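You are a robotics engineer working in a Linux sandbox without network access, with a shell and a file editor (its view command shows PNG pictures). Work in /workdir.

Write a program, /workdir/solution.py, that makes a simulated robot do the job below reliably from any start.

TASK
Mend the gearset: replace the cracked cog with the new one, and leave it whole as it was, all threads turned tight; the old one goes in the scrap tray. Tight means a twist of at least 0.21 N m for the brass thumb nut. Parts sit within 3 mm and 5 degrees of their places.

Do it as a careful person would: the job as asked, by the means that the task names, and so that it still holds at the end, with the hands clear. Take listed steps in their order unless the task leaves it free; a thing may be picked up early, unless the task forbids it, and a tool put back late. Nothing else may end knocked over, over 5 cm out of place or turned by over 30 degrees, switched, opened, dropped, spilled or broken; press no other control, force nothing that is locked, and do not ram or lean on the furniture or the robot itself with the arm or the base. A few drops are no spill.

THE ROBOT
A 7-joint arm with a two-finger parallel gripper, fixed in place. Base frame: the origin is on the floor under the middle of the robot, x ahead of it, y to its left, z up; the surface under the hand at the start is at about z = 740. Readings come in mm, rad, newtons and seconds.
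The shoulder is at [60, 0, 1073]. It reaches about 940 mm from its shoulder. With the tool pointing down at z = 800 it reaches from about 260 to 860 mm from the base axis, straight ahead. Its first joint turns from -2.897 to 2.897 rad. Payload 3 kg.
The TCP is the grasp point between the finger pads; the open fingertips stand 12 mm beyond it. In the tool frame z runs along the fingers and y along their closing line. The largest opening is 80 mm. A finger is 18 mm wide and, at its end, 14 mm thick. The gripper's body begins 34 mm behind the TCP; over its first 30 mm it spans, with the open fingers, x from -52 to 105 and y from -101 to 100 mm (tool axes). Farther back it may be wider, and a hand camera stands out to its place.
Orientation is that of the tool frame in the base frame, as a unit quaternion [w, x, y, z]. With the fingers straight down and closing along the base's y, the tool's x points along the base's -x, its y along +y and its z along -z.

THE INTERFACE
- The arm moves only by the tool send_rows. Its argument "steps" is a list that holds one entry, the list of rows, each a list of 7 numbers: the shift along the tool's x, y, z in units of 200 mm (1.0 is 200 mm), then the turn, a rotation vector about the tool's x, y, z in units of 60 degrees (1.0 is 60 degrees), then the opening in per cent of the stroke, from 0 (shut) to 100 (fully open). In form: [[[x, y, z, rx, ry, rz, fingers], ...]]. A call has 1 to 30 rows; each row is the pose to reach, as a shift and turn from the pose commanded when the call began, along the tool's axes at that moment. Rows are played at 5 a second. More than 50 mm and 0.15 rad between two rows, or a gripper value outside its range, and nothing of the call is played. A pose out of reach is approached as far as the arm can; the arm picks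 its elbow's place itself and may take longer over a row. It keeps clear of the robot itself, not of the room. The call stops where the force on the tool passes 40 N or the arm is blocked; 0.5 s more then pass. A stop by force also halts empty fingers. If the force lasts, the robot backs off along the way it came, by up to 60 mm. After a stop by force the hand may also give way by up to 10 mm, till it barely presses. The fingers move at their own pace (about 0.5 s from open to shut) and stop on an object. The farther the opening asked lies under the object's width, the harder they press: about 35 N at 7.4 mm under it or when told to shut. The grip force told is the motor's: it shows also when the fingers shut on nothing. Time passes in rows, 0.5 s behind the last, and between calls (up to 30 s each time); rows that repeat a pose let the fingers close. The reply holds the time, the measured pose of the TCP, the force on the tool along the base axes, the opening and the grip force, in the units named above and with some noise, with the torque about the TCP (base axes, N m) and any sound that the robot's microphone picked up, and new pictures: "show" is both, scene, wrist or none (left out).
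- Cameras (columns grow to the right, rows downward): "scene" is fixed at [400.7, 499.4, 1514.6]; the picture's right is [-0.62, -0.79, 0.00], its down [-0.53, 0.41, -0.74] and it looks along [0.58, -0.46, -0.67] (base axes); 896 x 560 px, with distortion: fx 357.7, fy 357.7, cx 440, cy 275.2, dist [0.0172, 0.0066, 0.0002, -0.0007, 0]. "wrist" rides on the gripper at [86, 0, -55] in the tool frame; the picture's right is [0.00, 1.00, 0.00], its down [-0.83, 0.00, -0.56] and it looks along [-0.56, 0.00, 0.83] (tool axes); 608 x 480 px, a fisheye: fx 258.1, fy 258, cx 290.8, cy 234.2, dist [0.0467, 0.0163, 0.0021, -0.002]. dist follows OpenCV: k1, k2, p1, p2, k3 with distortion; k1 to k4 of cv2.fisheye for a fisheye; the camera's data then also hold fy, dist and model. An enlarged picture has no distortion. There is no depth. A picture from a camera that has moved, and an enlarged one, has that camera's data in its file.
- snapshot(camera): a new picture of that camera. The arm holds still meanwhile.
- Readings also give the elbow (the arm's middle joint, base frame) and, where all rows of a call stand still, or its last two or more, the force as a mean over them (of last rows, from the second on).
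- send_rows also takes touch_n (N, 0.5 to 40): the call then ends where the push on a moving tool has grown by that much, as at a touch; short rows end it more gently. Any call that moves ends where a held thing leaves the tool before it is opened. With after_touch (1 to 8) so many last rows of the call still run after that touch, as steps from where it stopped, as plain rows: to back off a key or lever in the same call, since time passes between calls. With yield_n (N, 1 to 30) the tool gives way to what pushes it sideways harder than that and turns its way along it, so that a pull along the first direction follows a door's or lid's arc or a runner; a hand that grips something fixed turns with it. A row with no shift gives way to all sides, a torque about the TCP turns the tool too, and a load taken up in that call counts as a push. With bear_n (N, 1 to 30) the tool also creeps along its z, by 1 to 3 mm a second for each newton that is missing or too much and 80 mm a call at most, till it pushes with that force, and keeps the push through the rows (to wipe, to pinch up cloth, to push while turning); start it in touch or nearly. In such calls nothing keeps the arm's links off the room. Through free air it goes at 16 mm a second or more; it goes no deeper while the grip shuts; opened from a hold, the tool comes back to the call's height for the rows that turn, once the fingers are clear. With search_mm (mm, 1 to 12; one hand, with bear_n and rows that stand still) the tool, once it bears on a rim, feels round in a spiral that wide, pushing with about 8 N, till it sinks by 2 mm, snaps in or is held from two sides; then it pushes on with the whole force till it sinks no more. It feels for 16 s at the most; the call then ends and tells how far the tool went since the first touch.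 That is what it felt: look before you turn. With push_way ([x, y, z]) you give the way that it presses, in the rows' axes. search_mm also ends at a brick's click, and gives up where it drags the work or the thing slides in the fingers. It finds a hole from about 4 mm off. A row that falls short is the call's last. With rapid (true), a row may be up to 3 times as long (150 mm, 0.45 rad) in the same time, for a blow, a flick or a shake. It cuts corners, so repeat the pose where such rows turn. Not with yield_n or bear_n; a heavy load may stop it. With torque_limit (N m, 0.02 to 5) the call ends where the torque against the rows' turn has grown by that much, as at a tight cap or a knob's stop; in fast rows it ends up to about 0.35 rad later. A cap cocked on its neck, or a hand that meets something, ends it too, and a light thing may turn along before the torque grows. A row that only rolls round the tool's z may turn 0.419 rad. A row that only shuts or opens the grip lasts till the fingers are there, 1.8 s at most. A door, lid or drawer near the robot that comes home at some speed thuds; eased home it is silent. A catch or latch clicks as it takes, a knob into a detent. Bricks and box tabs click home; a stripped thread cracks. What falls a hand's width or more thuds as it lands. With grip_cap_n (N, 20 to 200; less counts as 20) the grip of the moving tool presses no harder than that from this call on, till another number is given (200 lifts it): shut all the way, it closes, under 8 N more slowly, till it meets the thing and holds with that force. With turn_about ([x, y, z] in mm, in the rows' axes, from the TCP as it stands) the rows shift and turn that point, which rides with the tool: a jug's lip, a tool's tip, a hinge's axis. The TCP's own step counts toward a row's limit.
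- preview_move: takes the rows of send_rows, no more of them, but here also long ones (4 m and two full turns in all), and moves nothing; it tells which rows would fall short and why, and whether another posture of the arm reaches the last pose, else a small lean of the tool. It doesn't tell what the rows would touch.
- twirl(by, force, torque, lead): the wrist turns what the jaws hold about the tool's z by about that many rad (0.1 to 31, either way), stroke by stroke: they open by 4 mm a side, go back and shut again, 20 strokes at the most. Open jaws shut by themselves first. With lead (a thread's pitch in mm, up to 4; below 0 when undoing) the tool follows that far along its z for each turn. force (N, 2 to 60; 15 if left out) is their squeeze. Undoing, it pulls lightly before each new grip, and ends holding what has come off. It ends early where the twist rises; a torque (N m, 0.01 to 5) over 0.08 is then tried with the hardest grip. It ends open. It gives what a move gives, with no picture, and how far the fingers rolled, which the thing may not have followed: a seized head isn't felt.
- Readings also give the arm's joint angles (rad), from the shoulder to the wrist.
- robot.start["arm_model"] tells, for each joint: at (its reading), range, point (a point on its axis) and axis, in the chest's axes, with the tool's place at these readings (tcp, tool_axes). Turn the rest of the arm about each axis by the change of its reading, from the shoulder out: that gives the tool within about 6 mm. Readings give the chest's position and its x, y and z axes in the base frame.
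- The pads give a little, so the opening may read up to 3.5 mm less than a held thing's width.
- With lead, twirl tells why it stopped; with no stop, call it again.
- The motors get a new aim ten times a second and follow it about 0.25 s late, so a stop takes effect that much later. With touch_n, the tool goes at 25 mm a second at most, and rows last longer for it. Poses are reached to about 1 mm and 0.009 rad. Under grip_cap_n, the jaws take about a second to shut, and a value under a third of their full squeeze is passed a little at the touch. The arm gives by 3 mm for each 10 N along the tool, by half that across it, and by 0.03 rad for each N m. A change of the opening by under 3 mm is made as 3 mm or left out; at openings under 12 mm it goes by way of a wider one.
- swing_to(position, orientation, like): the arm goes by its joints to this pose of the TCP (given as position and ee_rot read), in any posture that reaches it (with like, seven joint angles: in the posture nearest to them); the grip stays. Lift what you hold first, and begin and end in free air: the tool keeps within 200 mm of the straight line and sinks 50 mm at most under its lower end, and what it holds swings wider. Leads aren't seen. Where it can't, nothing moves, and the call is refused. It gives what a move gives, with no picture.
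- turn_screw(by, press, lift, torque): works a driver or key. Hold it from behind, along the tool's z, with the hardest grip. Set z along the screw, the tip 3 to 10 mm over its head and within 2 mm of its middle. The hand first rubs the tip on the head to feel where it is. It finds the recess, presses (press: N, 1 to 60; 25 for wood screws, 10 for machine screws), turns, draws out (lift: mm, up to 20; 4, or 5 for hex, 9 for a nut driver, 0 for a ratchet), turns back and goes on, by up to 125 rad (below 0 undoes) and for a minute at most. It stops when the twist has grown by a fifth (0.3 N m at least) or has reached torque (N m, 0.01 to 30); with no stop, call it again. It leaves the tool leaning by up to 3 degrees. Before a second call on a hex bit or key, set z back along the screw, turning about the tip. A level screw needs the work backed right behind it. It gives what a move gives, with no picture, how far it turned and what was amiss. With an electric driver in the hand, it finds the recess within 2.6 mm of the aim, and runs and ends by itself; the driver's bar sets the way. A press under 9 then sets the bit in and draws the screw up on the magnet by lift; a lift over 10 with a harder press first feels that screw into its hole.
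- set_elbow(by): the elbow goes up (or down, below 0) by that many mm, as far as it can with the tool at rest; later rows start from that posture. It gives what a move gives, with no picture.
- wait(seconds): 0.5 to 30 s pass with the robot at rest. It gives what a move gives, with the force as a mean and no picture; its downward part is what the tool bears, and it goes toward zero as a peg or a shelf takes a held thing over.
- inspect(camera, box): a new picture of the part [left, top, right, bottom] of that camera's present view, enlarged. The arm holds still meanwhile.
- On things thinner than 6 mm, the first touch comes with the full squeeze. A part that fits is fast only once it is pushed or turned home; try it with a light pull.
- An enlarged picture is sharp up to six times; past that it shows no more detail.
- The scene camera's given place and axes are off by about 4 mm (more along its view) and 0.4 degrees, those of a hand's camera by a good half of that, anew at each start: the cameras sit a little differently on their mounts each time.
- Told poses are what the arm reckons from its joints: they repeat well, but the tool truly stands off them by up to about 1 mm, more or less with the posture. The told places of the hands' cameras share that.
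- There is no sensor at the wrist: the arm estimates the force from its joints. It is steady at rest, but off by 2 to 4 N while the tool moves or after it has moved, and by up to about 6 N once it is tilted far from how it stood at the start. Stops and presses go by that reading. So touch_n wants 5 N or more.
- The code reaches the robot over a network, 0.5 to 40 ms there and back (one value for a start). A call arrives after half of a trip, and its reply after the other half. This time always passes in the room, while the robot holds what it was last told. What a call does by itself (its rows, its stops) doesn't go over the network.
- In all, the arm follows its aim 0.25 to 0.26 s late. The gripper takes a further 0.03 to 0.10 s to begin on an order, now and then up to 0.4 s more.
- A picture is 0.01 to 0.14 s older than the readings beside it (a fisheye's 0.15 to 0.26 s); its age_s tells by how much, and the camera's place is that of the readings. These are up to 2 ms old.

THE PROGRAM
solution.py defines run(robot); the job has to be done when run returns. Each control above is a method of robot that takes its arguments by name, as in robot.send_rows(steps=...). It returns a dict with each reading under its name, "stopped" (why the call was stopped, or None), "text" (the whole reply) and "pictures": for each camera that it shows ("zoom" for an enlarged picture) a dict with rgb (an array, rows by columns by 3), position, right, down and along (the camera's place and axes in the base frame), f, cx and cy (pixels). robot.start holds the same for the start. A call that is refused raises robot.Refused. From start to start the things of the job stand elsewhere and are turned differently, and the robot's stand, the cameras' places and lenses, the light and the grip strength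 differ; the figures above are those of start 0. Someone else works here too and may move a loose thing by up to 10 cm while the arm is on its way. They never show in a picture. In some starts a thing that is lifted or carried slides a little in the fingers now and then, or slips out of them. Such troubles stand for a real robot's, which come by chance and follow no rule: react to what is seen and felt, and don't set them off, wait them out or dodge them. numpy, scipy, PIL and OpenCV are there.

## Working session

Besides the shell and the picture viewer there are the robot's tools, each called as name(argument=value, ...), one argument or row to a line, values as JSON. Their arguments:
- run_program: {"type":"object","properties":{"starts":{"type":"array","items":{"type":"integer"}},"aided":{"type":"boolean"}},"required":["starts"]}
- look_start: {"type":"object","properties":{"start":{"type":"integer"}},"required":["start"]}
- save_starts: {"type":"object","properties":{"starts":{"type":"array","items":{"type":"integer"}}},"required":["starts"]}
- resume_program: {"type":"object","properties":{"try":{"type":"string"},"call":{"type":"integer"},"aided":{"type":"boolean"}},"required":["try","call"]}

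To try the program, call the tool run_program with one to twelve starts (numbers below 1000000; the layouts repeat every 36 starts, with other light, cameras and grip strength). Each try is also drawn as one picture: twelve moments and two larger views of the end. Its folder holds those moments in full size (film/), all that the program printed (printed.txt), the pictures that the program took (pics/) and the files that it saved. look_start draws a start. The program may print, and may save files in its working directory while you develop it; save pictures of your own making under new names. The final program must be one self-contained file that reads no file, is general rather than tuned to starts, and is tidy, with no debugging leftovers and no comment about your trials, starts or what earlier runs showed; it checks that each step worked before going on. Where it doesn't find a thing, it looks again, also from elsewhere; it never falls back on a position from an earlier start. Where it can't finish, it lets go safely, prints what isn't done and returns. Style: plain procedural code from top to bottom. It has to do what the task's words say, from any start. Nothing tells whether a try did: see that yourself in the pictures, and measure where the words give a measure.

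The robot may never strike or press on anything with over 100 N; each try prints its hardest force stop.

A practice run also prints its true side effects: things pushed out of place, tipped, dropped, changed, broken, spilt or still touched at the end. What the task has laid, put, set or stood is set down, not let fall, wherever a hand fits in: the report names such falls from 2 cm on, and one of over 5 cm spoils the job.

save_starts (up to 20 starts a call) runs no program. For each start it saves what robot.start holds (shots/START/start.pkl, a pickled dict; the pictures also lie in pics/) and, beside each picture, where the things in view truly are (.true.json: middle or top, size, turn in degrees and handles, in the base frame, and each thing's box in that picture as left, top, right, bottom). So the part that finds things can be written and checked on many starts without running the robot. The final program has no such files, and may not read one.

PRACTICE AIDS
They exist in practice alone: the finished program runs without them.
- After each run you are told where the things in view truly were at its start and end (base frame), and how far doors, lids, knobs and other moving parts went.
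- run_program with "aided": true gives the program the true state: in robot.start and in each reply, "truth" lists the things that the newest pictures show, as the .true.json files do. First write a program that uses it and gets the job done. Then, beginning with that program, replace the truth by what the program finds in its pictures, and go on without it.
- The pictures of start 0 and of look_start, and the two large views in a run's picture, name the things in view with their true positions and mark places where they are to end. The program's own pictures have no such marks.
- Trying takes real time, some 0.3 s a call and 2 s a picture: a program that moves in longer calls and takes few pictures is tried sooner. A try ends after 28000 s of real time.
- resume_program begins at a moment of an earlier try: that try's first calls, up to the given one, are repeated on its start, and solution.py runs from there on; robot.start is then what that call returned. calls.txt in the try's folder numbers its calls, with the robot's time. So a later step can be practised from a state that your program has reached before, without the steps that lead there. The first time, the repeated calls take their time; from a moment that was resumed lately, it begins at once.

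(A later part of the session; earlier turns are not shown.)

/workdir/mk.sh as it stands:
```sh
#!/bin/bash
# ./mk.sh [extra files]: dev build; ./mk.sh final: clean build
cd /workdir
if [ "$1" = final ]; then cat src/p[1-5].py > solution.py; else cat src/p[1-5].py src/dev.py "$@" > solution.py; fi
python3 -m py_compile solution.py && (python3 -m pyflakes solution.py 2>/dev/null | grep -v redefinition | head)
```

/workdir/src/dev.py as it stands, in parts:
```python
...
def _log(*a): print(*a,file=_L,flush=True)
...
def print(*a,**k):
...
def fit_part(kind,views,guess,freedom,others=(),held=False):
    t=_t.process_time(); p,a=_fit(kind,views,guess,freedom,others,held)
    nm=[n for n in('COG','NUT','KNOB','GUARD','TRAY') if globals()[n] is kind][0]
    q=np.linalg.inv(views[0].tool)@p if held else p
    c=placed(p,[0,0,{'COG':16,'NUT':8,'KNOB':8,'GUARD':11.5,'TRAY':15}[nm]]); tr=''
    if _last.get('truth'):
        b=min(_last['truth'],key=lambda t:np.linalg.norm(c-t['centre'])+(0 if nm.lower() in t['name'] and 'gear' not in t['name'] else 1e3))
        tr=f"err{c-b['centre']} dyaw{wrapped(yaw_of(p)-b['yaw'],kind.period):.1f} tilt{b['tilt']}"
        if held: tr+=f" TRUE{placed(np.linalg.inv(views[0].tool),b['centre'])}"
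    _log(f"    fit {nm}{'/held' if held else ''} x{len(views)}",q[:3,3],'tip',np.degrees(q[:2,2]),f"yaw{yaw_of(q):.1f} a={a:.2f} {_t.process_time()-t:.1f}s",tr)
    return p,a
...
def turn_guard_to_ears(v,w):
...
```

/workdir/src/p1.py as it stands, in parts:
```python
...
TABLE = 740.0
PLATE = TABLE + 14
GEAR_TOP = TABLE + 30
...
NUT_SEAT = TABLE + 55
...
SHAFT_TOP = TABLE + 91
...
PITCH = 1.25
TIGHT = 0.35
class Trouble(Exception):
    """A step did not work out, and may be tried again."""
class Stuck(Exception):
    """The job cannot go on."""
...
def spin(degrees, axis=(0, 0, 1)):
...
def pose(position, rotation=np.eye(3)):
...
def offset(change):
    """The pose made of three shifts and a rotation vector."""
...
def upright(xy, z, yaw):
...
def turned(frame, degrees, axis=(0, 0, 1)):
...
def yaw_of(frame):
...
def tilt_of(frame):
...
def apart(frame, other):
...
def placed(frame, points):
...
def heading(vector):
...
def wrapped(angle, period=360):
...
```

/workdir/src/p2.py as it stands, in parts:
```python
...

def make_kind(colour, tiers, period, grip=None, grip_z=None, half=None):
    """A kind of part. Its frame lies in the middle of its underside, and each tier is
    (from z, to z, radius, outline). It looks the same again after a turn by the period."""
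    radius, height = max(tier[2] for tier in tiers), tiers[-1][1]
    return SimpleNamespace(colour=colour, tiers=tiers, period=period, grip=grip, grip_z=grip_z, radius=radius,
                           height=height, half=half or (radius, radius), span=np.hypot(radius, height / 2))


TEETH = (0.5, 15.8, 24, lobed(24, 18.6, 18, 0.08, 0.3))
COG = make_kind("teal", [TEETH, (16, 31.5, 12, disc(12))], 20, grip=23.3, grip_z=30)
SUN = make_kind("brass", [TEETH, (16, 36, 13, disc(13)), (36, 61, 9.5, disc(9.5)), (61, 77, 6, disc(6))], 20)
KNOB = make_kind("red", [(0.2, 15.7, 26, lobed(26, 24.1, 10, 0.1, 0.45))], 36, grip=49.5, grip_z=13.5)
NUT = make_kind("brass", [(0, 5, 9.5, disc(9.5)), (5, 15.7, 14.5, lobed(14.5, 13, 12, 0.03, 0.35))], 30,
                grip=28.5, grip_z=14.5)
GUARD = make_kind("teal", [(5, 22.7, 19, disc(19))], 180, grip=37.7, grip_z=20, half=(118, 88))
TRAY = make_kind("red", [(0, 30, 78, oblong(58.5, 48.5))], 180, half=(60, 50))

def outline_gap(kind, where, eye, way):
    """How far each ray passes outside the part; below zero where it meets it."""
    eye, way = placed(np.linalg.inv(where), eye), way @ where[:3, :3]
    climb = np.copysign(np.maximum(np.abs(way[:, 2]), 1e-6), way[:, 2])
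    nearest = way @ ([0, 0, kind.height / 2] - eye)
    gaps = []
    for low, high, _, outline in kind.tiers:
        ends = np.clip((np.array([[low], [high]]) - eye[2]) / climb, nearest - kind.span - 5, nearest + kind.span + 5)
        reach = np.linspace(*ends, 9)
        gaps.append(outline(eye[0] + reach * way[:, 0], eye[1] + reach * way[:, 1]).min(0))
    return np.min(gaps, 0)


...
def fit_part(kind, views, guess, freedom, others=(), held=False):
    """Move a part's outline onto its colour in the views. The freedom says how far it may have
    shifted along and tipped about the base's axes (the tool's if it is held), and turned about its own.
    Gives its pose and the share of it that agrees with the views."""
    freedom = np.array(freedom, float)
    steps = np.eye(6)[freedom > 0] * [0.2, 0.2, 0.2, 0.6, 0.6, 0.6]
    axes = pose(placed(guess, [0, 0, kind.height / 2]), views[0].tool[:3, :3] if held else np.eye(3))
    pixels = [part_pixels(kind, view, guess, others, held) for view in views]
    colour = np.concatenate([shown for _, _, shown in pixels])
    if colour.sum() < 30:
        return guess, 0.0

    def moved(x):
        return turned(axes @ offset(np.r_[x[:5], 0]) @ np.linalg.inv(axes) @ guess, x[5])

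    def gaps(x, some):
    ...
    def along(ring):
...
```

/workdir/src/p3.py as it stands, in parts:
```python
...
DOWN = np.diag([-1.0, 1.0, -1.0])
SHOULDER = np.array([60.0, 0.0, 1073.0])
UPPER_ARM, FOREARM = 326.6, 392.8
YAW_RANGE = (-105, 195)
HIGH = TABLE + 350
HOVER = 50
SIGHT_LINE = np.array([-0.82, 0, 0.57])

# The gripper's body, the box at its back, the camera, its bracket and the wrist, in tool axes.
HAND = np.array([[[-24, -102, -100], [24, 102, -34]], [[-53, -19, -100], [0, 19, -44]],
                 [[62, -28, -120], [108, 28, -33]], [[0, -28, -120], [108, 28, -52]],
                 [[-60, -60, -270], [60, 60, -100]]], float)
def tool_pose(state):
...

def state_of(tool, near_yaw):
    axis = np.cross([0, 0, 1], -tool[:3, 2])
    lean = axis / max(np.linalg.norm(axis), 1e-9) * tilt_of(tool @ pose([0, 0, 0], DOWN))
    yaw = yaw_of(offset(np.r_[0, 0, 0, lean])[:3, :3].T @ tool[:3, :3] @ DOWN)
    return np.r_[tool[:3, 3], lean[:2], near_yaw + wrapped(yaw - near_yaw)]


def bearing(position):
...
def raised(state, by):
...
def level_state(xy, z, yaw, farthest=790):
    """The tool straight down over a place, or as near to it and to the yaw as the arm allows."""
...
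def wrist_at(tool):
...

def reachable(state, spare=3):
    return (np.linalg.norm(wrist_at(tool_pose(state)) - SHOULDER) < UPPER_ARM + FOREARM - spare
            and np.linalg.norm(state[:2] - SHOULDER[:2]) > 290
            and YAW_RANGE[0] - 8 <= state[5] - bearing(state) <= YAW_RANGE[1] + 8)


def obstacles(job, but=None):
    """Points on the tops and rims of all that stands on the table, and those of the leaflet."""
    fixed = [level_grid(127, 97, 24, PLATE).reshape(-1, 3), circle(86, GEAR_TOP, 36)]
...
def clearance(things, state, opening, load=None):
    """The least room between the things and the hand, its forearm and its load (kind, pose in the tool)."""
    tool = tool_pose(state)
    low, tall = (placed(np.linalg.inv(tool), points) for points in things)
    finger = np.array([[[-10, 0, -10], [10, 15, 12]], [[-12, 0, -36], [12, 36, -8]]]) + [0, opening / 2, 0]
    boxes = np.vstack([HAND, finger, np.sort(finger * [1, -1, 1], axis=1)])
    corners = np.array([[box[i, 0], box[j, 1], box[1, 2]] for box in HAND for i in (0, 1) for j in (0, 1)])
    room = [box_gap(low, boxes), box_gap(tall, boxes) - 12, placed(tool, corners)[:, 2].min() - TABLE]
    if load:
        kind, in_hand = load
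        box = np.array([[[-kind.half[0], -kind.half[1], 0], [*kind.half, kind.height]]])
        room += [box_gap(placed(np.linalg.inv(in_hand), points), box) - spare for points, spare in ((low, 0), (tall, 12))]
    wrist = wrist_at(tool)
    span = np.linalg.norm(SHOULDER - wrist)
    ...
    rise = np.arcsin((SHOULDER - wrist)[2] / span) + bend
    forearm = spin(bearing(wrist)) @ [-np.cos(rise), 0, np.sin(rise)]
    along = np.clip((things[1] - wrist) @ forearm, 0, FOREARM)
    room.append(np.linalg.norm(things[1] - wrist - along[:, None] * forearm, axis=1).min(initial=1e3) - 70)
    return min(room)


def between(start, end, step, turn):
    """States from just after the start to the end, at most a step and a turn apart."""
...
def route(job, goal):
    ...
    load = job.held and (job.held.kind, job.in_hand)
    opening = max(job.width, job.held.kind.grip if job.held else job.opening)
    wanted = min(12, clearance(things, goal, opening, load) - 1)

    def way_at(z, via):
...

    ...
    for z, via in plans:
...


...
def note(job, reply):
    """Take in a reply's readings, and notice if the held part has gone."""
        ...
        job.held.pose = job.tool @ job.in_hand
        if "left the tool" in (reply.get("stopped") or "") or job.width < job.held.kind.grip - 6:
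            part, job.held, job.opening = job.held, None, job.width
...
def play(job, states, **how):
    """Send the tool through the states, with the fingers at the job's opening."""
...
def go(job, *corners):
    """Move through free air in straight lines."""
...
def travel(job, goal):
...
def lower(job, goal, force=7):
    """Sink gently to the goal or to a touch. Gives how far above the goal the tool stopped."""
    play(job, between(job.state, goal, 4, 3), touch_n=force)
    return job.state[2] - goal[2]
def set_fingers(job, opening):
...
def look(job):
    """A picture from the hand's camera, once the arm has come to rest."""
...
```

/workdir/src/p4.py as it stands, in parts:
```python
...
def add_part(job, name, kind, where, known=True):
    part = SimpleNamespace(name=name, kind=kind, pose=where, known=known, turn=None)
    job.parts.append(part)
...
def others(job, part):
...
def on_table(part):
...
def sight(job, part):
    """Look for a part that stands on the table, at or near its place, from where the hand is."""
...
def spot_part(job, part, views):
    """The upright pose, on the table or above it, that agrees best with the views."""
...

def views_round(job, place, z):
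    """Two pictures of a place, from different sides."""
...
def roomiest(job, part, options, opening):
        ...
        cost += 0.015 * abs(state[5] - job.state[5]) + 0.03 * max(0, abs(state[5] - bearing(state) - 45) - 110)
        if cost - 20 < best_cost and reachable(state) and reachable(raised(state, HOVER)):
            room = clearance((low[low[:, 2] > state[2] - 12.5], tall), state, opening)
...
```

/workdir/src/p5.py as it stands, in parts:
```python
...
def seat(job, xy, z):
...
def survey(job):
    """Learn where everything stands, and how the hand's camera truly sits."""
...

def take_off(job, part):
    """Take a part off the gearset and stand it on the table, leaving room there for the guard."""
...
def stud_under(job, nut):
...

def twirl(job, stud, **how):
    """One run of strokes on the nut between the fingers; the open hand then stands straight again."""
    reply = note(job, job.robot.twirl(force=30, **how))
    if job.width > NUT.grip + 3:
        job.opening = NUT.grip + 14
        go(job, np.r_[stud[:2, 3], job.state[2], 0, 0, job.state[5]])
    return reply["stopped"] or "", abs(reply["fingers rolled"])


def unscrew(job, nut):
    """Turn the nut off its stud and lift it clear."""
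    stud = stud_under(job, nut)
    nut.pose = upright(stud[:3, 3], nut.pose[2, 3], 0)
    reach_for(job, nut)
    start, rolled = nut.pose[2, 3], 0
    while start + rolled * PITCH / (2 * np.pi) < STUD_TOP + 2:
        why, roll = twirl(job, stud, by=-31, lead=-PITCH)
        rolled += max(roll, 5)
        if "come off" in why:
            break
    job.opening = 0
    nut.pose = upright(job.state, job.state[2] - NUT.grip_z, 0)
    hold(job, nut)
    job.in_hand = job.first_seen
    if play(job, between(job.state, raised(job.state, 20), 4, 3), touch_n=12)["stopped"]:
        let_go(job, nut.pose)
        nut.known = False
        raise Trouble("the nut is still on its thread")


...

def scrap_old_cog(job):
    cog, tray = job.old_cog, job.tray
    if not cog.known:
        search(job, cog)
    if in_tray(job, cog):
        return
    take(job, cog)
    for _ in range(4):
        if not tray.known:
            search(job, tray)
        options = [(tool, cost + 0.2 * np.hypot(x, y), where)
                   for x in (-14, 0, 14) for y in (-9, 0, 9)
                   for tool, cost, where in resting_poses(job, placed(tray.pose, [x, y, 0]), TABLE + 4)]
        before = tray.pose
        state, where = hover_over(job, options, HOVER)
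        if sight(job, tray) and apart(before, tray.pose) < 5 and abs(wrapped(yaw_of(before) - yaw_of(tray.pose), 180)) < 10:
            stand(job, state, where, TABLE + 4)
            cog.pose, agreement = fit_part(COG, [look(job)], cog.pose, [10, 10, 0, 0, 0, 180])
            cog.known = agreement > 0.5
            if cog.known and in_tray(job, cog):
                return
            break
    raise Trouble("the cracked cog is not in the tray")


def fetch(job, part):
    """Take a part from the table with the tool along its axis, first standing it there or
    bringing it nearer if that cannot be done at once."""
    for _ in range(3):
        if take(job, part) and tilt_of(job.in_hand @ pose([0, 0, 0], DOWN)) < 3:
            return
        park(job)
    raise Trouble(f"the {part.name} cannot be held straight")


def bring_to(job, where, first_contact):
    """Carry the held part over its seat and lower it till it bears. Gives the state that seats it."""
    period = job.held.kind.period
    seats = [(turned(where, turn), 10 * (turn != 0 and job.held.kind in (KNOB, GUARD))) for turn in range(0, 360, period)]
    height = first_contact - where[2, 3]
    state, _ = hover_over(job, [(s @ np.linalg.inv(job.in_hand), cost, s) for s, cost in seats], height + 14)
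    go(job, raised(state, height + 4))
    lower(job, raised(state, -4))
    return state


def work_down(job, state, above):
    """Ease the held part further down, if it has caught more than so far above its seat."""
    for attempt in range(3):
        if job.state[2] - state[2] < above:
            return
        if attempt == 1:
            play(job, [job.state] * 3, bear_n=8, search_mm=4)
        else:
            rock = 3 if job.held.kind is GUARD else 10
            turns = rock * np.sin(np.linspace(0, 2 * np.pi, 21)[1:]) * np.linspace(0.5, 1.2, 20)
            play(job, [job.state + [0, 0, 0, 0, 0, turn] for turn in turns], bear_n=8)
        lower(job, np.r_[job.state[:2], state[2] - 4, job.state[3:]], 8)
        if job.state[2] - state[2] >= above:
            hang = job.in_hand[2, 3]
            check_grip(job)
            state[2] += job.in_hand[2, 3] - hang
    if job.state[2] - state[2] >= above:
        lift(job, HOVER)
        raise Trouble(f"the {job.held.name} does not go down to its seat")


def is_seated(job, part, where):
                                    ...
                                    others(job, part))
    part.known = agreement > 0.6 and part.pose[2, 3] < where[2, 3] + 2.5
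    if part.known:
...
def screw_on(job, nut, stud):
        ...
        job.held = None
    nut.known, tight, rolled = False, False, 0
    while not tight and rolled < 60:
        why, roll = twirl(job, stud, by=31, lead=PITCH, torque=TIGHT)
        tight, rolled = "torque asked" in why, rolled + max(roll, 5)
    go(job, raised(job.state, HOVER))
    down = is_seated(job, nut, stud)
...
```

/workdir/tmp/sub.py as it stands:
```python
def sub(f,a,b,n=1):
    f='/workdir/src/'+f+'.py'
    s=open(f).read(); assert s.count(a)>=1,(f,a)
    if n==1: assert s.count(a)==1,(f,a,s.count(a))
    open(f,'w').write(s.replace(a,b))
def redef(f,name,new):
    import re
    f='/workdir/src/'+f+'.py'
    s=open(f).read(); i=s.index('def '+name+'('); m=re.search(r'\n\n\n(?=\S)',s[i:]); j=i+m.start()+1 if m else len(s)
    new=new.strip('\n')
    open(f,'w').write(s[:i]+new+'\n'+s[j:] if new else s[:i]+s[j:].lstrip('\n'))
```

```bash
cd /workdir
python3 - <<'EOF'
exec(open('/workdir/tmp/sub.py').read())
# ---- kinds
redef('p2','make_kind','''
def make_kind(colour, tiers, period, grips=(), half=None):
    """A kind of part. Its frame lies in the middle of its underside, and each tier is (from z, to z,
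    radius, outline). It looks the same again after a turn by the period. A grip is (width, z); the
    first is for the standing part and the last for the lying one."""
    radius, height = max(tier[2] for tier in tiers), tiers[-1][1]
    return SimpleNamespace(colour=colour, tiers=tiers, period=period, grips=grips, radius=radius, height=height,
                           half=half or (radius, radius), span=np.hypot(radius, height / 2))
''')
sub('p2',"20, grip=23.3, grip_z=30)","20, [(23.3, 30), (47, 14.5)])")
sub('p2',"36, grip=49.5, grip_z=13.5)","36, [(49.5, 13.5)])")
sub('p2',"""30,
                grip=28.5, grip_z=14.5)""","30, [(28.5, 14.5)])")
sub('p2',"180, grip=37.7, grip_z=20, half=(118, 88))","180, [(37.7, 20)], half=(120, 88))")
sub('p2','''def outline_gap(''','''def lowest(kind, where):
    """The height of the part's lowest point."""
    rims = [(z, radius) for low, high, radius, _ in kind.tiers for z in (low, high)]
    rims += [(0, kind.half[1])] if kind is GUARD else []
    return where[2, 3] + min(z * where[2, 2] - radius * np.hypot(*where[2, :2]) for z, radius in rims)


def outline_gap(''')
sub('p2','''shifted along and tipped about the base's axes (the tool's if it is held), and turned about its own.''','''shifted along and tipped about the base's axes, and turned about its own.''')
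sub('p2','''    axes = pose(placed(guess, [0, 0, kind.height / 2]), views[0].tool[:3, :3] if held else np.eye(3))
''','''    middle = pose(placed(guess, [0, 0, kind.height / 2]))
''')
sub('p2','turned(axes @ offset(np.r_[x[:5], 0]) @ np.linalg.inv(axes) @ guess, x[5])','turned(middle @ offset(np.r_[x[:5], 0]) @ np.linalg.inv(middle) @ guess, x[5])')
# ---- arm
sub('p3','SIGHT_LINE = np.array([-0.82, 0, 0.57])\n','')
sub('p3','[[-53, -19, -100], [0, 19, -44]]','[[-52, -19, -100], [0, 19, -45]]')
sub('p3','[[62, -28, -120], [108, 28, -33]], [[0, -28, -120], [108, 28, -52]]','[[62, -28, -120], [106, 28, -42]], [[0, -28, -120], [106, 28, -52]]')
sub('p3','''def state_of(tool, near_yaw):''','''def lean_of(tool):
    return 180 - tilt_of(tool)


def tip_depth(tool, opening):
    """How far under the TCP the fingertips reach."""
    return np.abs(tool[2, :3]) @ [9, opening / 2 + 14, 12]


def state_of(tool, near_yaw):''')
sub('p3','tilt_of(tool @ pose([0, 0, 0], DOWN))','lean_of(tool)')
redef('p3','reachable','''
def reachable(state, spare=3):
    tool, out = tool_pose(state), state[:2] - SHOULDER[:2]
    radius = np.linalg.norm(out)
    return (np.linalg.norm(wrist_at(tool) - SHOULDER) < UPPER_ARM + FOREARM - spare and radius > 290
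            and np.degrees(np.arcsin(tool[:2, 2] @ out / radius)) < 0.08 * radius - 12
            and YAW_RANGE[0] - 8 <= state[5] - bearing(state) <= YAW_RANGE[1] + 8)
''')
sub('p3','''    along = np.clip((things[1] - wrist) @ forearm, 0, FOREARM)
    room.append(np.linalg.norm(things[1] - wrist - along[:, None] * forearm, axis=1).min(initial=1e3) - 70)
    return min(room)''','''    points = np.vstack(things) - wrist
    room.append(np.linalg.norm(points - np.outer(np.clip(points @ forearm, 0, FOREARM), forearm), axis=1).min(initial=1e3) - 70)
    return min(room + [wrist[2] - 70 - TABLE])''')
sub('p3','job.held.kind.grip if job.held','job.held.grip if job.held')
sub('p3','job.held.kind.grip - 6','job.held.grip - 6')
sub('p3','between(job.state, goal, 4, 3), touch_n=force','between(job.state, goal, 2.5, 3), touch_n=force')
sub('p3','''    wanted = min(12, clearance(things, goal, opening, load) - 1)
''','''    wanted = min(12, clearance(things, goal, opening, load) - 1)
''')
s=open('src/p4.py').read(); i=s.index('def views_round'); 
head=s[:i]
head=head.replace("known=known, turn=None)","known=known, turn=None, grip=None)")
open('src/p4.py','w').write(head+'''def views_round(job, place, height, turns, back=0):
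    """Pictures of a place from several sides, from the given height above it or as low as there is room."""
    views = []
    for turn in sorted(turns, key=lambda turn: abs(bearing(place) + turn - job.state[5])):
        yaw = bearing(place) + turn
        for z in np.arange(place[2] + height, HIGH + 1, 20):
            state = level_state(place - back * spin(yaw)[:, 0], z, yaw, 770)
            if clearance(obstacles(job), state, 80) > 10:
                break
        travel(job, state)
        views.append(look(job))
    return views


def overview(job):
    """Pictures of the whole table from high above it."""
    out = job.gearset[:2, 3] - SHOULDER[:2]
    views = []
    go(job, np.r_[level_state(job.state, HIGH, 0, 760)[:3], 0, 0, job.state[5]])
    for side, yaw in ((0, 0), (27, 180), (0, 180), (-27, 180)):
        place = SHOULDER[:2] + spin(side)[:2, :2] @ out
        go(job, level_state(place, HIGH, bearing(place) + yaw, 690))
        views.append(look(job))
    return views


def in_tray(job, where):
    return job.tray.known and (np.abs(placed(np.linalg.inv(job.tray.pose), where[:3, 3])) < [56, 46, 40]).all()


def ground_gap(job, kind, where):
    """How far the part's lowest point is from the nearest surface that could bear it."""
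    levels = [TABLE + 4] if kind is not TRAY and in_tray(job, where) else [TABLE]
    if (np.abs(placed(np.linalg.inv(job.gearset), where[:3, 3])[:2]) < [135, 105]).all():
        levels += [PLATE, GEAR_TOP, NUT_SEAT]
    return np.abs(lowest(kind, where) - np.array(levels)).min()


def examine(job, part, views, guess):
    """The part's pose however it may lie, and how well that agrees with the views."""
    kind = part.kind
    middle = placed(guess, [0, 0, kind.height / 2])

    def refined(where):
        return fit_part(kind, views, where, [10, 10, 10, 20, 20, 0 if kind is GUARD else 180], others(job, part))

    def merit(fit):
        return fit[1] - 0.012 * min(ground_gap(job, kind, fit[0]), 5)

    tips = [(0, 0)] + [(180, 0)] * (kind in (COG, NUT))
    tips += [(tip, side) for tip in (45, 90, 130) for side in range(0, 360, 45)
             if kind in (COG, NUT) or (kind is KNOB and tip <= 90)]
    fits = []
    for tip, side in tips:
        lying = spin(tip, spin(side)[:, 0]) @ spin(yaw_of(guess))
        fits.append(refined(pose(middle, lying) @ pose([0, 0, -kind.height / 2])))
        if len(fits) >= 2 and max(map(merit, fits[:2])) > 0.92:
            break
    return max((refined(where) for where, _ in sorted(fits, key=merit)[-3:]), key=merit)


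def search(job, part):
    """Find a part that has slipped or been moved: near its last place first, then on the whole table."""
    job.opening = 0 if job.held else 80
    for wide in (False, True, True):
        views = overview(job) if wide else views_round(job, np.r_[part.pose[:2, 3], TABLE], 170, (-60, 60))
        where, agreement = spot_part(job, part, views)
        if agreement < 0.4:
            continue
        part.pose = where
        views = views_round(job, where[:3, 3], 80 + 50 * (part.kind in (GUARD, TRAY)), (-60, 60, 180), 30)
        where, agreement = examine(job, part, views, where)
        if agreement > 0.65:
            if part.kind is KNOB and tilt_of(where) > 90:
                where = turned(where @ pose([0, 0, KNOB.height]), 180, (1, 0, 0))
            if tilt_of(where) < 10:
                where = upright(where[:3, 3], TABLE if abs(where[2, 3] - TABLE) < 3 else where[2, 3], yaw_of(where))
            if part.kind is GUARD:
                where = turn_guard_to_ears(views[-1], where)[0]
            part.pose, part.known = where, True
            return
    raise Stuck(f"the {part.name} cannot be found")


# ---------------------------------------------------------------- taking and putting down

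def roomiest(job, part, options, opening):
    """Of the options (tool pose, cost, anything), the state and last entry of the one that is
    in reach and has the best balance of room and cost. None if none will do."""
    low, tall = obstacles(job, part)
    best, best_cost = None, np.inf
    for tool, cost, extra in sorted(options, key=lambda option: option[1]):
        if cost - 20 > best_cost:
            break
        state = state_of(tool, bearing(tool[:3, 3]) + 45)
        cost += 0.015 * abs(state[5] - job.state[5]) + 0.03 * max(0, abs(state[5] - bearing(state) - 45) - 110)
        if reachable(state) and reachable(raised(state, HOVER)):
            room = clearance((low[low[:, 2] > state[2] - 12.5], tall), state, opening)
            if room > 1 and cost - min(room, 20) < best_cost:
                best, best_cost = (state, extra), cost - min(room, 20)
    return best


def plan_grasp(job, part):
    """A state from which to take the part, with the tool as nearly along its axis as may be,
    and the tool's pose in the part's frame."""
    kind, tilt = part.kind, tilt_of(part.pose)
    standing = tilt < 35
    part.grip, grip_z = kind.grips[0 if standing else -1]
    ground = lowest(kind, part.pose)
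    if tilt > 8 and tilt < 172:
        level = heading(part.pose[2, :2])
        turns = [level + way + off for way in (0, 180) for off in ((-60, -30, 0, 30, 60, 90) if standing else (0,))]
    else:
        turns = (90, 270) if kind is GUARD else range(0, 360, 36 if kind is KNOB else 10)
    options = []
    for turn in turns:
        for pitch in range(-32, 33, 4) if standing else range(-178, 180, 4):
            height = grip_z + standing * 9 * abs(np.sin(np.radians(pitch)))
            tool = part.pose @ turned(pose([0, 0, height], spin(turn) @ DOWN), pitch, (0, 1, 0))
            rise = ground + tip_depth(tool, part.grip + 16) + 1.2 - tool[2, 3]
            if lean_of(tool) < 52 and rise < (3 if standing else 20):
                tool[2, 3] += max(rise, 0)
                cost = (3 * abs(pitch) + lean_of(tool) if standing else abs(pitch) + 1.5 * max(0, lean_of(tool) - 28))
                options.append((tool, cost + 4 * (turn != part.turn), (np.linalg.inv(part.pose) @ tool, turn)))
    best = roomiest(job, part, options, part.grip + 16)
    if best is None:
        raise Stuck(f"the hand cannot get at the {part.name}")
    state, (grasp, part.turn) = best
    return state, grasp


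def reach_for(job, part):
    """Bring the open fingers round the part, following it if it has moved."""
    for _ in range(5):
        if not part.known:
            search(job, part)
        state, grasp = plan_grasp(job, part)
        job.opening = part.grip + 16
        travel(job, raised(state, HOVER))
        if on_table(part) and not sight(job, part):
            continue
        seen = state_of(part.pose @ grasp, state[5])
        if np.abs(seen - state).max() > 10 or not reachable(seen, 1):
            continue
        go(job, raised(seen, 30))
        if lower(job, seen) < 2.5:
            return
        go(job, raised(job.state, HOVER))
        part.known = False
    raise Trouble(f"the fingers did not get round the {part.name}")


def hold(job, part):
    """Shut the fingers on the part, which draws it to their middle."""
    set_fingers(job, 0)
    if abs(job.width - part.grip) > 3.5:
        part.known = False
        raise Trouble(f"the fingers did not get hold of the {part.name}")
    job.in_hand = np.linalg.inv(job.tool) @ part.pose
    job.in_hand[1, 3] -= placed(job.in_hand, [0, 0, part.kind.height / 2])[1]
    job.held = part


def check_grip(job):
    """Look whether the part that hangs in the fingers has slid down or turned, and allow for that."""
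    part = job.held
    if lean_of(job.in_hand) > 35:
        return
    view = look(job)
    seen, agreement = fit_part(part.kind, [view], part.pose, [0, 0, 8, 0, 0, 5 * (part.kind is COG)], held=True)
    if agreement > 0.75:
        part.pose, job.in_hand = seen, np.linalg.inv(job.tool) @ seen


def lift(job, by):
    goal = raised(job.state, by)
    if play(job, between(job.state, goal, 6, 3))["stopped"] and job.state[2] < goal[2] - 6:
        raise Trouble(f"the {job.held.name} does not come free")


def take(job, part):
    reach_for(job, part)
    hold(job, part)
    lift(job, 20 if lowest(part.kind, part.pose) < TABLE + 3 else np.clip(SHAFT_TOP + 8 - part.pose[2, 3], 20, HOVER))


def let_go(job, where):
    """Open the fingers from the part, which then stands at the given pose, and rise from it."""
    part, job.held = job.held, None
    part.pose = where
    set_fingers(job, part.grip + 14)
    go(job, raised(job.state, HOVER))


def parking(job, part, reserved=()):
    """Bare places on the table, near the part and in easy reach, with room for it and the hand. The best first."""
    room = job.room
    taken = [(other.pose[:3, 3], np.hypot(*other.kind.half) if other.kind is TRAY else max(other.kind.half))
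             for other in others(job, part)]
    for place, radius in taken + list(reserved):
        room = np.minimum(room, np.linalg.norm(job.spots[:, :2] - place[:2], axis=1) - radius)
    spare = room - max(part.kind.half)
    out = np.linalg.norm(job.spots[:, :2] - SHOULDER[:2], axis=1)
    easy = 160 if tilt_of(part.pose) < 35 else 30
    cost = (np.linalg.norm(job.spots[:, :2] - part.pose[:2, 3], axis=1) + 2 * np.maximum(0, np.abs(out - 550) - easy)
            + 5 * np.maximum(0, (25 if part.kind is GUARD else 55) - spare))
    order = [i for i in np.argsort(cost) if spare[i] > (0 if part.kind is GUARD else 25) and 330 < out[i] < 785]
    things = obstacles(job, part)
    width, grip_z = part.kind.grips[0]
    for spot in job.spots[order]:
        states = [level_state(spot, TABLE + grip_z, yaw) for yaw in range(0, 360, 45)]
        if tilt_of(part.pose) >= 35:
            level = tool_pose(level_state(spot, TABLE + 30, bearing(spot)))
            leaning = [state_of(turned(level, pitch, (0, 1, 0)), bearing(spot)) for pitch in (-26, 50)]
            if not all(reachable(raised(state, HOVER)) and clearance(things, state, 60) > 12 for state in leaning):
                continue
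        if sum(clearance(things, state, width + 16) > 15 for state in states) >= 4:
            return spot
    raise Stuck(f"there is no room to put the {part.name} down")


def resting_poses(job, place, z):
    """Options for setting the held part down at a place: as upright as the hand can turn it or,
    where that is not enough, on its side with its top to the robot, ready to be stood up."""
    part, options = job.held, []
    inward = -spin(bearing(place))[:, 0]
    for lean in range(-28, 53, 4):
        for yaw in range(0, 360, 15):
            tool = pose([0, 0, 0], spin(bearing(place)) @ spin(lean, (0, 1, 0)) @ spin(yaw) @ DOWN)
            where = tool @ job.in_hand
            tool[:3, 3] = np.r_[place[:2] - placed(where, [0, 0, part.kind.height / 2])[:2], z - lowest(part.kind, where)]
            where, tilt = tool @ job.in_hand, tilt_of(where)
            if tool[2, 3] - tip_depth(tool, part.grip + 14) < z + 0.5:
                continue
            if tilt < 30:
                options.append((tool, 3 * tilt + 0.3 * abs(lean), where))
            elif abs(tilt - 90) < 20:
                options.append((tool, 200 + 2 * abs(tilt - 90) - 60 * where[:3, 2] @ inward, where))
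            else:
                options.append((tool, 300 + tilt, where))
    return options


def hover_over(job, options, height):
    """Carry the held part over the best of the options. Gives the state that puts it there, and its pose then."""
    best = roomiest(job, job.held, options, job.held.grip + 14)
    if best is None:
        raise Trouble(f"the hand has no room to put the {job.held.name} there")
    state, where = best
    travel(job, raised(state, height))
    check_grip(job)
    return state_of(where @ np.linalg.inv(job.in_hand), state[5]), where


def set_down(job, state, z):
    """Lower the held part till it touches down at height z, and let it go."""
    part = job.held
    go(job, raised(state, 22))
    if not -8 < lower(job, raised(state, -10), 6) - 10 < 8 + 0.1 * part.kind.half[0]:
        go(job, raised(state, 35))
        raise Trouble(f"the {part.name} did not touch down where it should")
    part.known = tilt_of(part.pose) < 33
    let_go(job, upright(part.pose[:3, 3], z, yaw_of(part.pose)))


def park(job, reserved=()):
    """Set the held part down on the table, and look where it stands."""
    part, reserved = job.held, list(reserved)
    for _ in range(4):
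        spot = parking(job, part, reserved)
        try:
            set_down(job, hover_over(job, resting_poses(job, spot, TABLE), 35)[0], TABLE)
        except Trouble:
            if not job.held:
                raise
            reserved.append((spot, 30))
            continue
        if part.known:
            sight(job, part)
        return
    raise Stuck(f"the {part.name} cannot be put down")


def persist(job, step, *args):
    """Do a step, and after a slip or a miss free the hand and do it again."""
    for _ in range(7):
        try:
            if job.held:
                park(job)
            return step(job, *args)
        except Trouble as trouble:
            print(f"Again: {trouble}.")
            back_off(job)
    raise Stuck("a step went wrong too often")


def back_off(job):
    try:
        if not job.held:
            set_fingers(job, min(80, job.width + 12))
        go(job, raised(job.state, np.clip(SHAFT_TOP + 45 - job.state[2], 0, HOVER + 20)))
    except Trouble as trouble:
        print(f"While backing off, {trouble}.")
''')
# ---- steps
redef('p5','take_off','''
def stand_on_table(job, part, reserved=()):
    """Bring a part to stand on the table, turning it up in stages if it has fallen over."""
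    for _ in range(7):
        if not part.known:
            search(job, part)
        if on_table(part):
            return
        if part.kind is NUT and stud_under(job, part) is not None:
            unscrew(job, part)
        else:
            take(job, part)
        park(job, reserved)
    raise Trouble(f"the {part.name} does not stand on the table")


def take_off(job, part):
    """Take a part off the gearset, leaving room on the table for the guard."""
    stand_on_table(job, part, [] if part is job.guard else [(parking(job, job.guard), max(GUARD.half))])
''')
redef('p5','twirl','''
def twirl(job, stud, **how):
    """A few strokes on the nut between the fingers; the open hand then stands straight and low again.
    Gives why they stopped."""
    why = note(job, job.robot.twirl(**how))["stopped"] or ""
    width, grip_z = NUT.grips[0]
    if job.width > width + 3:
        job.opening = width + 14
        go(job, np.r_[stud[:2, 3], NUT_SEAT + grip_z + 0.5, 0, 0, job.state[5]])
    return why
''')
redef('p5','unscrew','''
def unscrew(job, nut):
    """Turn the nut off its stud and lift it clear."""
    stud = stud_under(job, nut)
    nut.pose = upright(stud[:3, 3], nut.pose[2, 3], 0)
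    reach_for(job, nut)
    for _ in range(8):
        if "come off" in twirl(job, stud, by=-9, lead=-PITCH, force=45):
            break
    nut.pose = upright(job.state, job.state[2] - NUT.grips[0][1], 0)
    hold(job, nut)
    if play(job, between(job.state, raised(job.state, 20), 3, 3), touch_n=12)["stopped"]:
        let_go(job, nut.pose)
        nut.known = False
        raise Trouble("the nut is still on its thread")
''')
redef('p5','in_tray','')
redef('p5','scrap_old_cog','''
def scrap_old_cog(job):
    cog, tray = job.old_cog, job.tray
    if not cog.known:
        search(job, cog)
    if in_tray(job, cog.pose):
        return
    if tilt_of(cog.pose) > 10:
        stand_on_table(job, cog)
    take(job, cog)
    for _ in range(4):
        if not tray.known:
            search(job, tray)
        options = [(tool, cost + 0.2 * np.hypot(x, y), where)
                   for x, y in ((0, 0), (-14, -9), (-14, 9), (14, -9), (14, 9))
                   for tool, cost, where in resting_poses(job, placed(tray.pose, [x, y, 0]), TABLE + 4)]
        before = tray.pose
        state, _ = hover_over(job, options, 45)
        if sight(job, tray) and apart(before, tray.pose) < 5 and abs(wrapped(yaw_of(before) - yaw_of(tray.pose), 180)) < 10:
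            set_down(job, state, TABLE + 4)
            cog.pose, agreement = fit_part(COG, [look(job)], cog.pose, [10, 10, 0, 0, 0, 180])
            cog.known = agreement > 0.5
            if cog.known and in_tray(job, cog.pose):
                return
            break
    raise Trouble("the cracked cog is not in the tray")
''')
redef('p5','fetch','''
def fetch(job, part):
    """Take a part from the table with the tool along its axis, first bringing it nearer if that cannot be done at once."""
    for _ in range(4):
        stand_on_table(job, part)
        stood = part.pose
        take(job, part)
        if lean_of(job.in_hand) < 3 and tilt_of(part.pose) < 3:
            return
        park(job)
    raise Trouble(f"the {part.name} cannot be held straight")
'''.replace("        stood = part.pose\n",""))
redef('p5','bring_to','''
def bring_to(job, where, first_contact):
    """Carry the held part over its seat and lower it till it bears. Gives the state that seats it."""
    period = job.held.kind.period
    seats = [(turned(where, turn), 10 * (turn != 0 and job.held.kind in (KNOB, GUARD))) for turn in range(0, 360, period)]
    height = first_contact - where[2, 3]
    state, _ = hover_over(job, [(s @ np.linalg.inv(job.in_hand), cost, s) for s, cost in seats], height + 16)
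    state[3:5] = 0
    go(job, raised(state, height + 4))
    lower(job, raised(state, -4))
    return state
''')
redef('p5','work_down','''
def work_down(job, state, above):
    """Rock and feel the held part further down, if it has caught more than so far above its seat."""
    rock = {"teal": 5}.get(job.held.kind.colour, 0) / (2 if job.held.kind is GUARD else 1)
    for turn in (rock, 2.2 * rock, 0, 2.2 * rock):
        if job.state[2] - state[2] < above:
            return
        if turn:
            turns = turn * np.sin(np.linspace(0, 2 * np.pi, 21)[1:])
            play(job, [job.state + [0, 0, 0, 0, 0, turn] for turn in turns], bear_n=7)
        else:
            play(job, [job.state] * 3, bear_n=8, search_mm=4)
        lower(job, np.r_[job.state[:2], state[2] - 4, job.state[3:]], 8)
        if job.state[2] - state[2] >= above:
            hang = job.in_hand[2, 3]
            check_grip(job)
            state[2] += job.in_hand[2, 3] - hang
    if job.state[2] - state[2] >= above:
        lift(job, HOVER)
        raise Trouble(f"the {job.held.name} does not go down to its seat")
'''.replace('''{"teal": 5}.get(job.held.kind.colour, 0) / (2 if job.held.kind is GUARD else 1)''','5 if job.held.kind is COG else 2.5 if job.held.kind is GUARD else 0'))
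sub('p5','part.pose[2, 3] < where[2, 3] + 2.5','abs(part.pose[2, 3] - where[2, 3]) < 2.8')
sub('p5','''    nut.known, tight, rolled = False, False, 0
    while not tight and rolled < 60:
        why, roll = twirl(job, stud, by=31, lead=PITCH, torque=TIGHT)
        tight, rolled = "torque asked" in why, rolled + max(roll, 5)
''','''    nut.known = False
    tight = any("torque asked" in twirl(job, stud, by=9, lead=PITCH, force=30, torque=TIGHT) for _ in range(8))
''')
sub('dev','''{'/held' if held else ''} x{len(views)}",q[:3,3],'tip',np.degrees(q[:2,2])''','''{'/held' if held else ''} x{len(views)}",q[:3,3],f'tilt{tilt_of(q):.0f}/{heading(q[:2,2]):.0f}\'''')
EOF
cat > tmp/x2.py <<'EOF'
def _truth(job,name):
    v=look(job)
    return [(t['centre'],t['yaw'],t['tilt']) for t in _last['truth'] if name in t['name'] and 'gear' not in t['name']]
def _drop(job,part,pitch,h,seed):
    rs=np.random.default_rng(seed)
    take(job,part)
    spot=parking(job,part); yaw=bearing(spot)+rs.uniform(-70,70)
    lv=level_state(spot,TABLE+h,yaw); travel(job,raised(lv,40))
    st=state_of(turned(tool_pose(lv),pitch,(0,1,0)),yaw)
    go(job,st); job.held=None; set_fingers(job,80); part.known=False
    job.robot.wait(seconds=2); go(job,raised(job.state,60)); go(job,np.r_[job.state[:3],0,0,job.state[5]])
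    _log('DROPPED',part.name,pitch,h,_truth(job,'nut' if part.kind is NUT else 'cog'))
    n=_N[0]
    persist(job,stand_on_table,part)
    _log('RIGHTED',_N[0]-n,part.pose[:3,3],_truth(job,'nut' if part.kind is NUT else 'cog'))
def _run(robot):
    job = SimpleNamespace(robot=robot, mount=np.eye(4), opening=80, held=None, parts=[], leaflet=None)
    note(job, robot.start); survey(job)
    persist(job,take_off,job.nuts[0])
    sd=int(abs(job.gearset[0,3]*7))
    for k,(part,p,h) in enumerate(((job.nuts[0],50,60),(job.new_cog,52,110),(job.nuts[0],55,130))):
        try: _drop(job,part,p,h,sd+k)
        except (Stuck,Trouble) as e: _log('FAILED',e); break
EOF
./mk.sh tmp/x2.py; grep -n "kind.grip\b\|grip_z" src/*.py | cut -c1-140
```

```text
src/p4.py:183:    part.grip, grip_z = kind.grips[0 if standing else -1]
src/p4.py:193:            height = grip_z + standing * 9 * abs(np.sin(np.radians(pitch)))
src/p4.py:284:    width, grip_z = part.kind.grips[0]
src/p4.py:286:        states = [level_state(spot, TABLE + grip_z, yaw) for yaw in range(0, 360, 45)]
src/p5.py:90:    width, grip_z = NUT.grips[0]
src/p5.py:93:        go(job, np.r_[stud[:2, 3], NUT_SEAT + grip_z + 0.5, 0, 0, job.state[5]])
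```

run_program(
  starts=[1,8],
  aided=true,
)

```text
start 1: the program ran to its end; ended at 402 s after 68 calls; force stops 1, the hardest at 40 N; side effects: planet nut is still touched; picture: runs/018_start1/film.png
truly, at the start (base frame, mm): ring gear middle [685.0, 145.0, 762.0], turned -90.0 degrees; sun gear middle [685.0, 145.0, 792.0], turned -90.0 degrees; cog middle [776.0, 357.0, 756.0], turned 156.0 degrees; cog middle [707.0, 107.0, 770.0], turned -60.0 degrees; cog middle [707.0, 183.0, 770.0], turned 60.0 degrees; clear guard middle [685.0, 145.0, 801.0], turned -90.0 degrees; brass thumb nut middle [685.0, 249.0, 803.0], turned -90.0 degrees; brass thumb nut middle [685.0, 41.0, 803.0], turned -90.0 degrees; red hand knob middle [685.0, 145.0, 823.0], turned -90.0 degrees; cracked cog middle [641.0, 145.0, 770.0], turned 180.0 degrees; scrap tray top [703.0, -60.0, 744.0], turned -96.0 degrees
truly, at the end (base frame, mm): ring gear middle [685.0, 145.0, 762.0], turned -90.0 degrees; sun gear middle [685.0, 145.0, 792.0], turned -90.0 degrees; cog middle [776.0, 357.0, 756.0], turned 156.0 degrees; cog middle [707.0, 107.0, 770.0], turned -60.0 degrees; cog middle [707.0, 183.0, 770.0], turned 60.0 degrees; clear guard middle [685.0, 145.0, 801.0], turned -90.0 degrees; brass thumb nut middle [667.0, 357.0, 805.0], turned -127.0 degrees; brass thumb nut middle [685.0, 41.0, 803.0], turned -90.0 degrees; red hand knob middle [685.0, 145.0, 823.0], turned -90.0 degrees; cracked cog middle [641.0, 145.0, 770.0], turned 180.0 degrees; scrap tray top [703.0, -60.0, 744.0], turned -96.0 degrees; leaflet middle [930.0, 124.0, 873.0], turned -89.0 degrees; scrap tray middle [703.0, -60.0, 755.0], turned -96.0 degrees
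calls 68 sim 401.7

start 8: the program ran to its end; ended at 536 s after 130 calls; force stops 1, the hardest at 46 N; side effects: planet nut is still touched; picture: runs/018_start8/film.png
truly, at the start (base frame, mm): ring gear middle [608.0, 332.0, 762.0], turned 135.0 degrees; sun gear middle [608.0, 332.0, 792.0], turned 135.0 degrees; cog middle [831.0, 192.0, 756.0], turned -45.0 degrees; cog middle [566.0, 344.0, 770.0], turned 165.0 degrees; cog middle [620.0, 290.0, 770.0], turned -75.0 degrees; clear guard middle [608.0, 332.0, 801.0], turned 135.0 degrees; brass thumb nut middle [682.0, 259.0, 803.0], turned 135.0 degrees; brass thumb nut middle [535.0, 406.0, 803.0], turned 135.0 degrees; red hand knob middle [608.0, 332.0, 823.0], turned 135.0 degrees; cracked cog middle [639.0, 363.0, 770.0], turned 45.0 degrees; scrap tray top [288.0, 429.0, 744.0], turned 98.0 degrees; leaflet middle [455.0, 134.0, 873.0], turned 137.0 degrees
truly, at the end (base frame, mm): ring gear middle [608.0, 332.0, 762.0], turned 135.0 degrees; sun gear middle [608.0, 332.0, 792.0], turned 135.0 degrees; cog middle [831.0, 192.0, 756.0], turned -45.0 degrees; cog middle [566.0, 344.0, 770.0], turned 165.0 degrees; cog middle [620.0, 290.0, 770.0], turned -75.0 degrees; clear guard middle [608.0, 332.0, 801.0], turned 135.0 degrees; brass thumb nut middle [731.0, 138.0, 808.0], turned -145.0 degrees; brass thumb nut middle [535.0, 406.0, 803.0], turned 135.0 degrees; red hand knob middle [608.0, 332.0, 823.0], turned 135.0 degrees; cracked cog middle [639.0, 363.0, 770.0], turned 45.0 degrees; scrap tray top [288.0, 429.0, 744.0], turned 98.0 degrees; leaflet middle [455.0, 134.0, 873.0], turned 137.0 degrees
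Again: the fingers did not get hold of the nut.
calls 130 sim 536.3
```

```bash
cd /workdir; for d in runs/018*; do echo $d; grep -E "DROPPED|RIGHTED|FAILED|PRINT" $d/log.txt | cut -c1-260; done
```

```text
runs/018_start1
FAILED the arm fell short of its aim: None
runs/018_start8
PRINT Again: the fingers did not get hold of the nut.
FAILED the arm fell short of its aim: None
```

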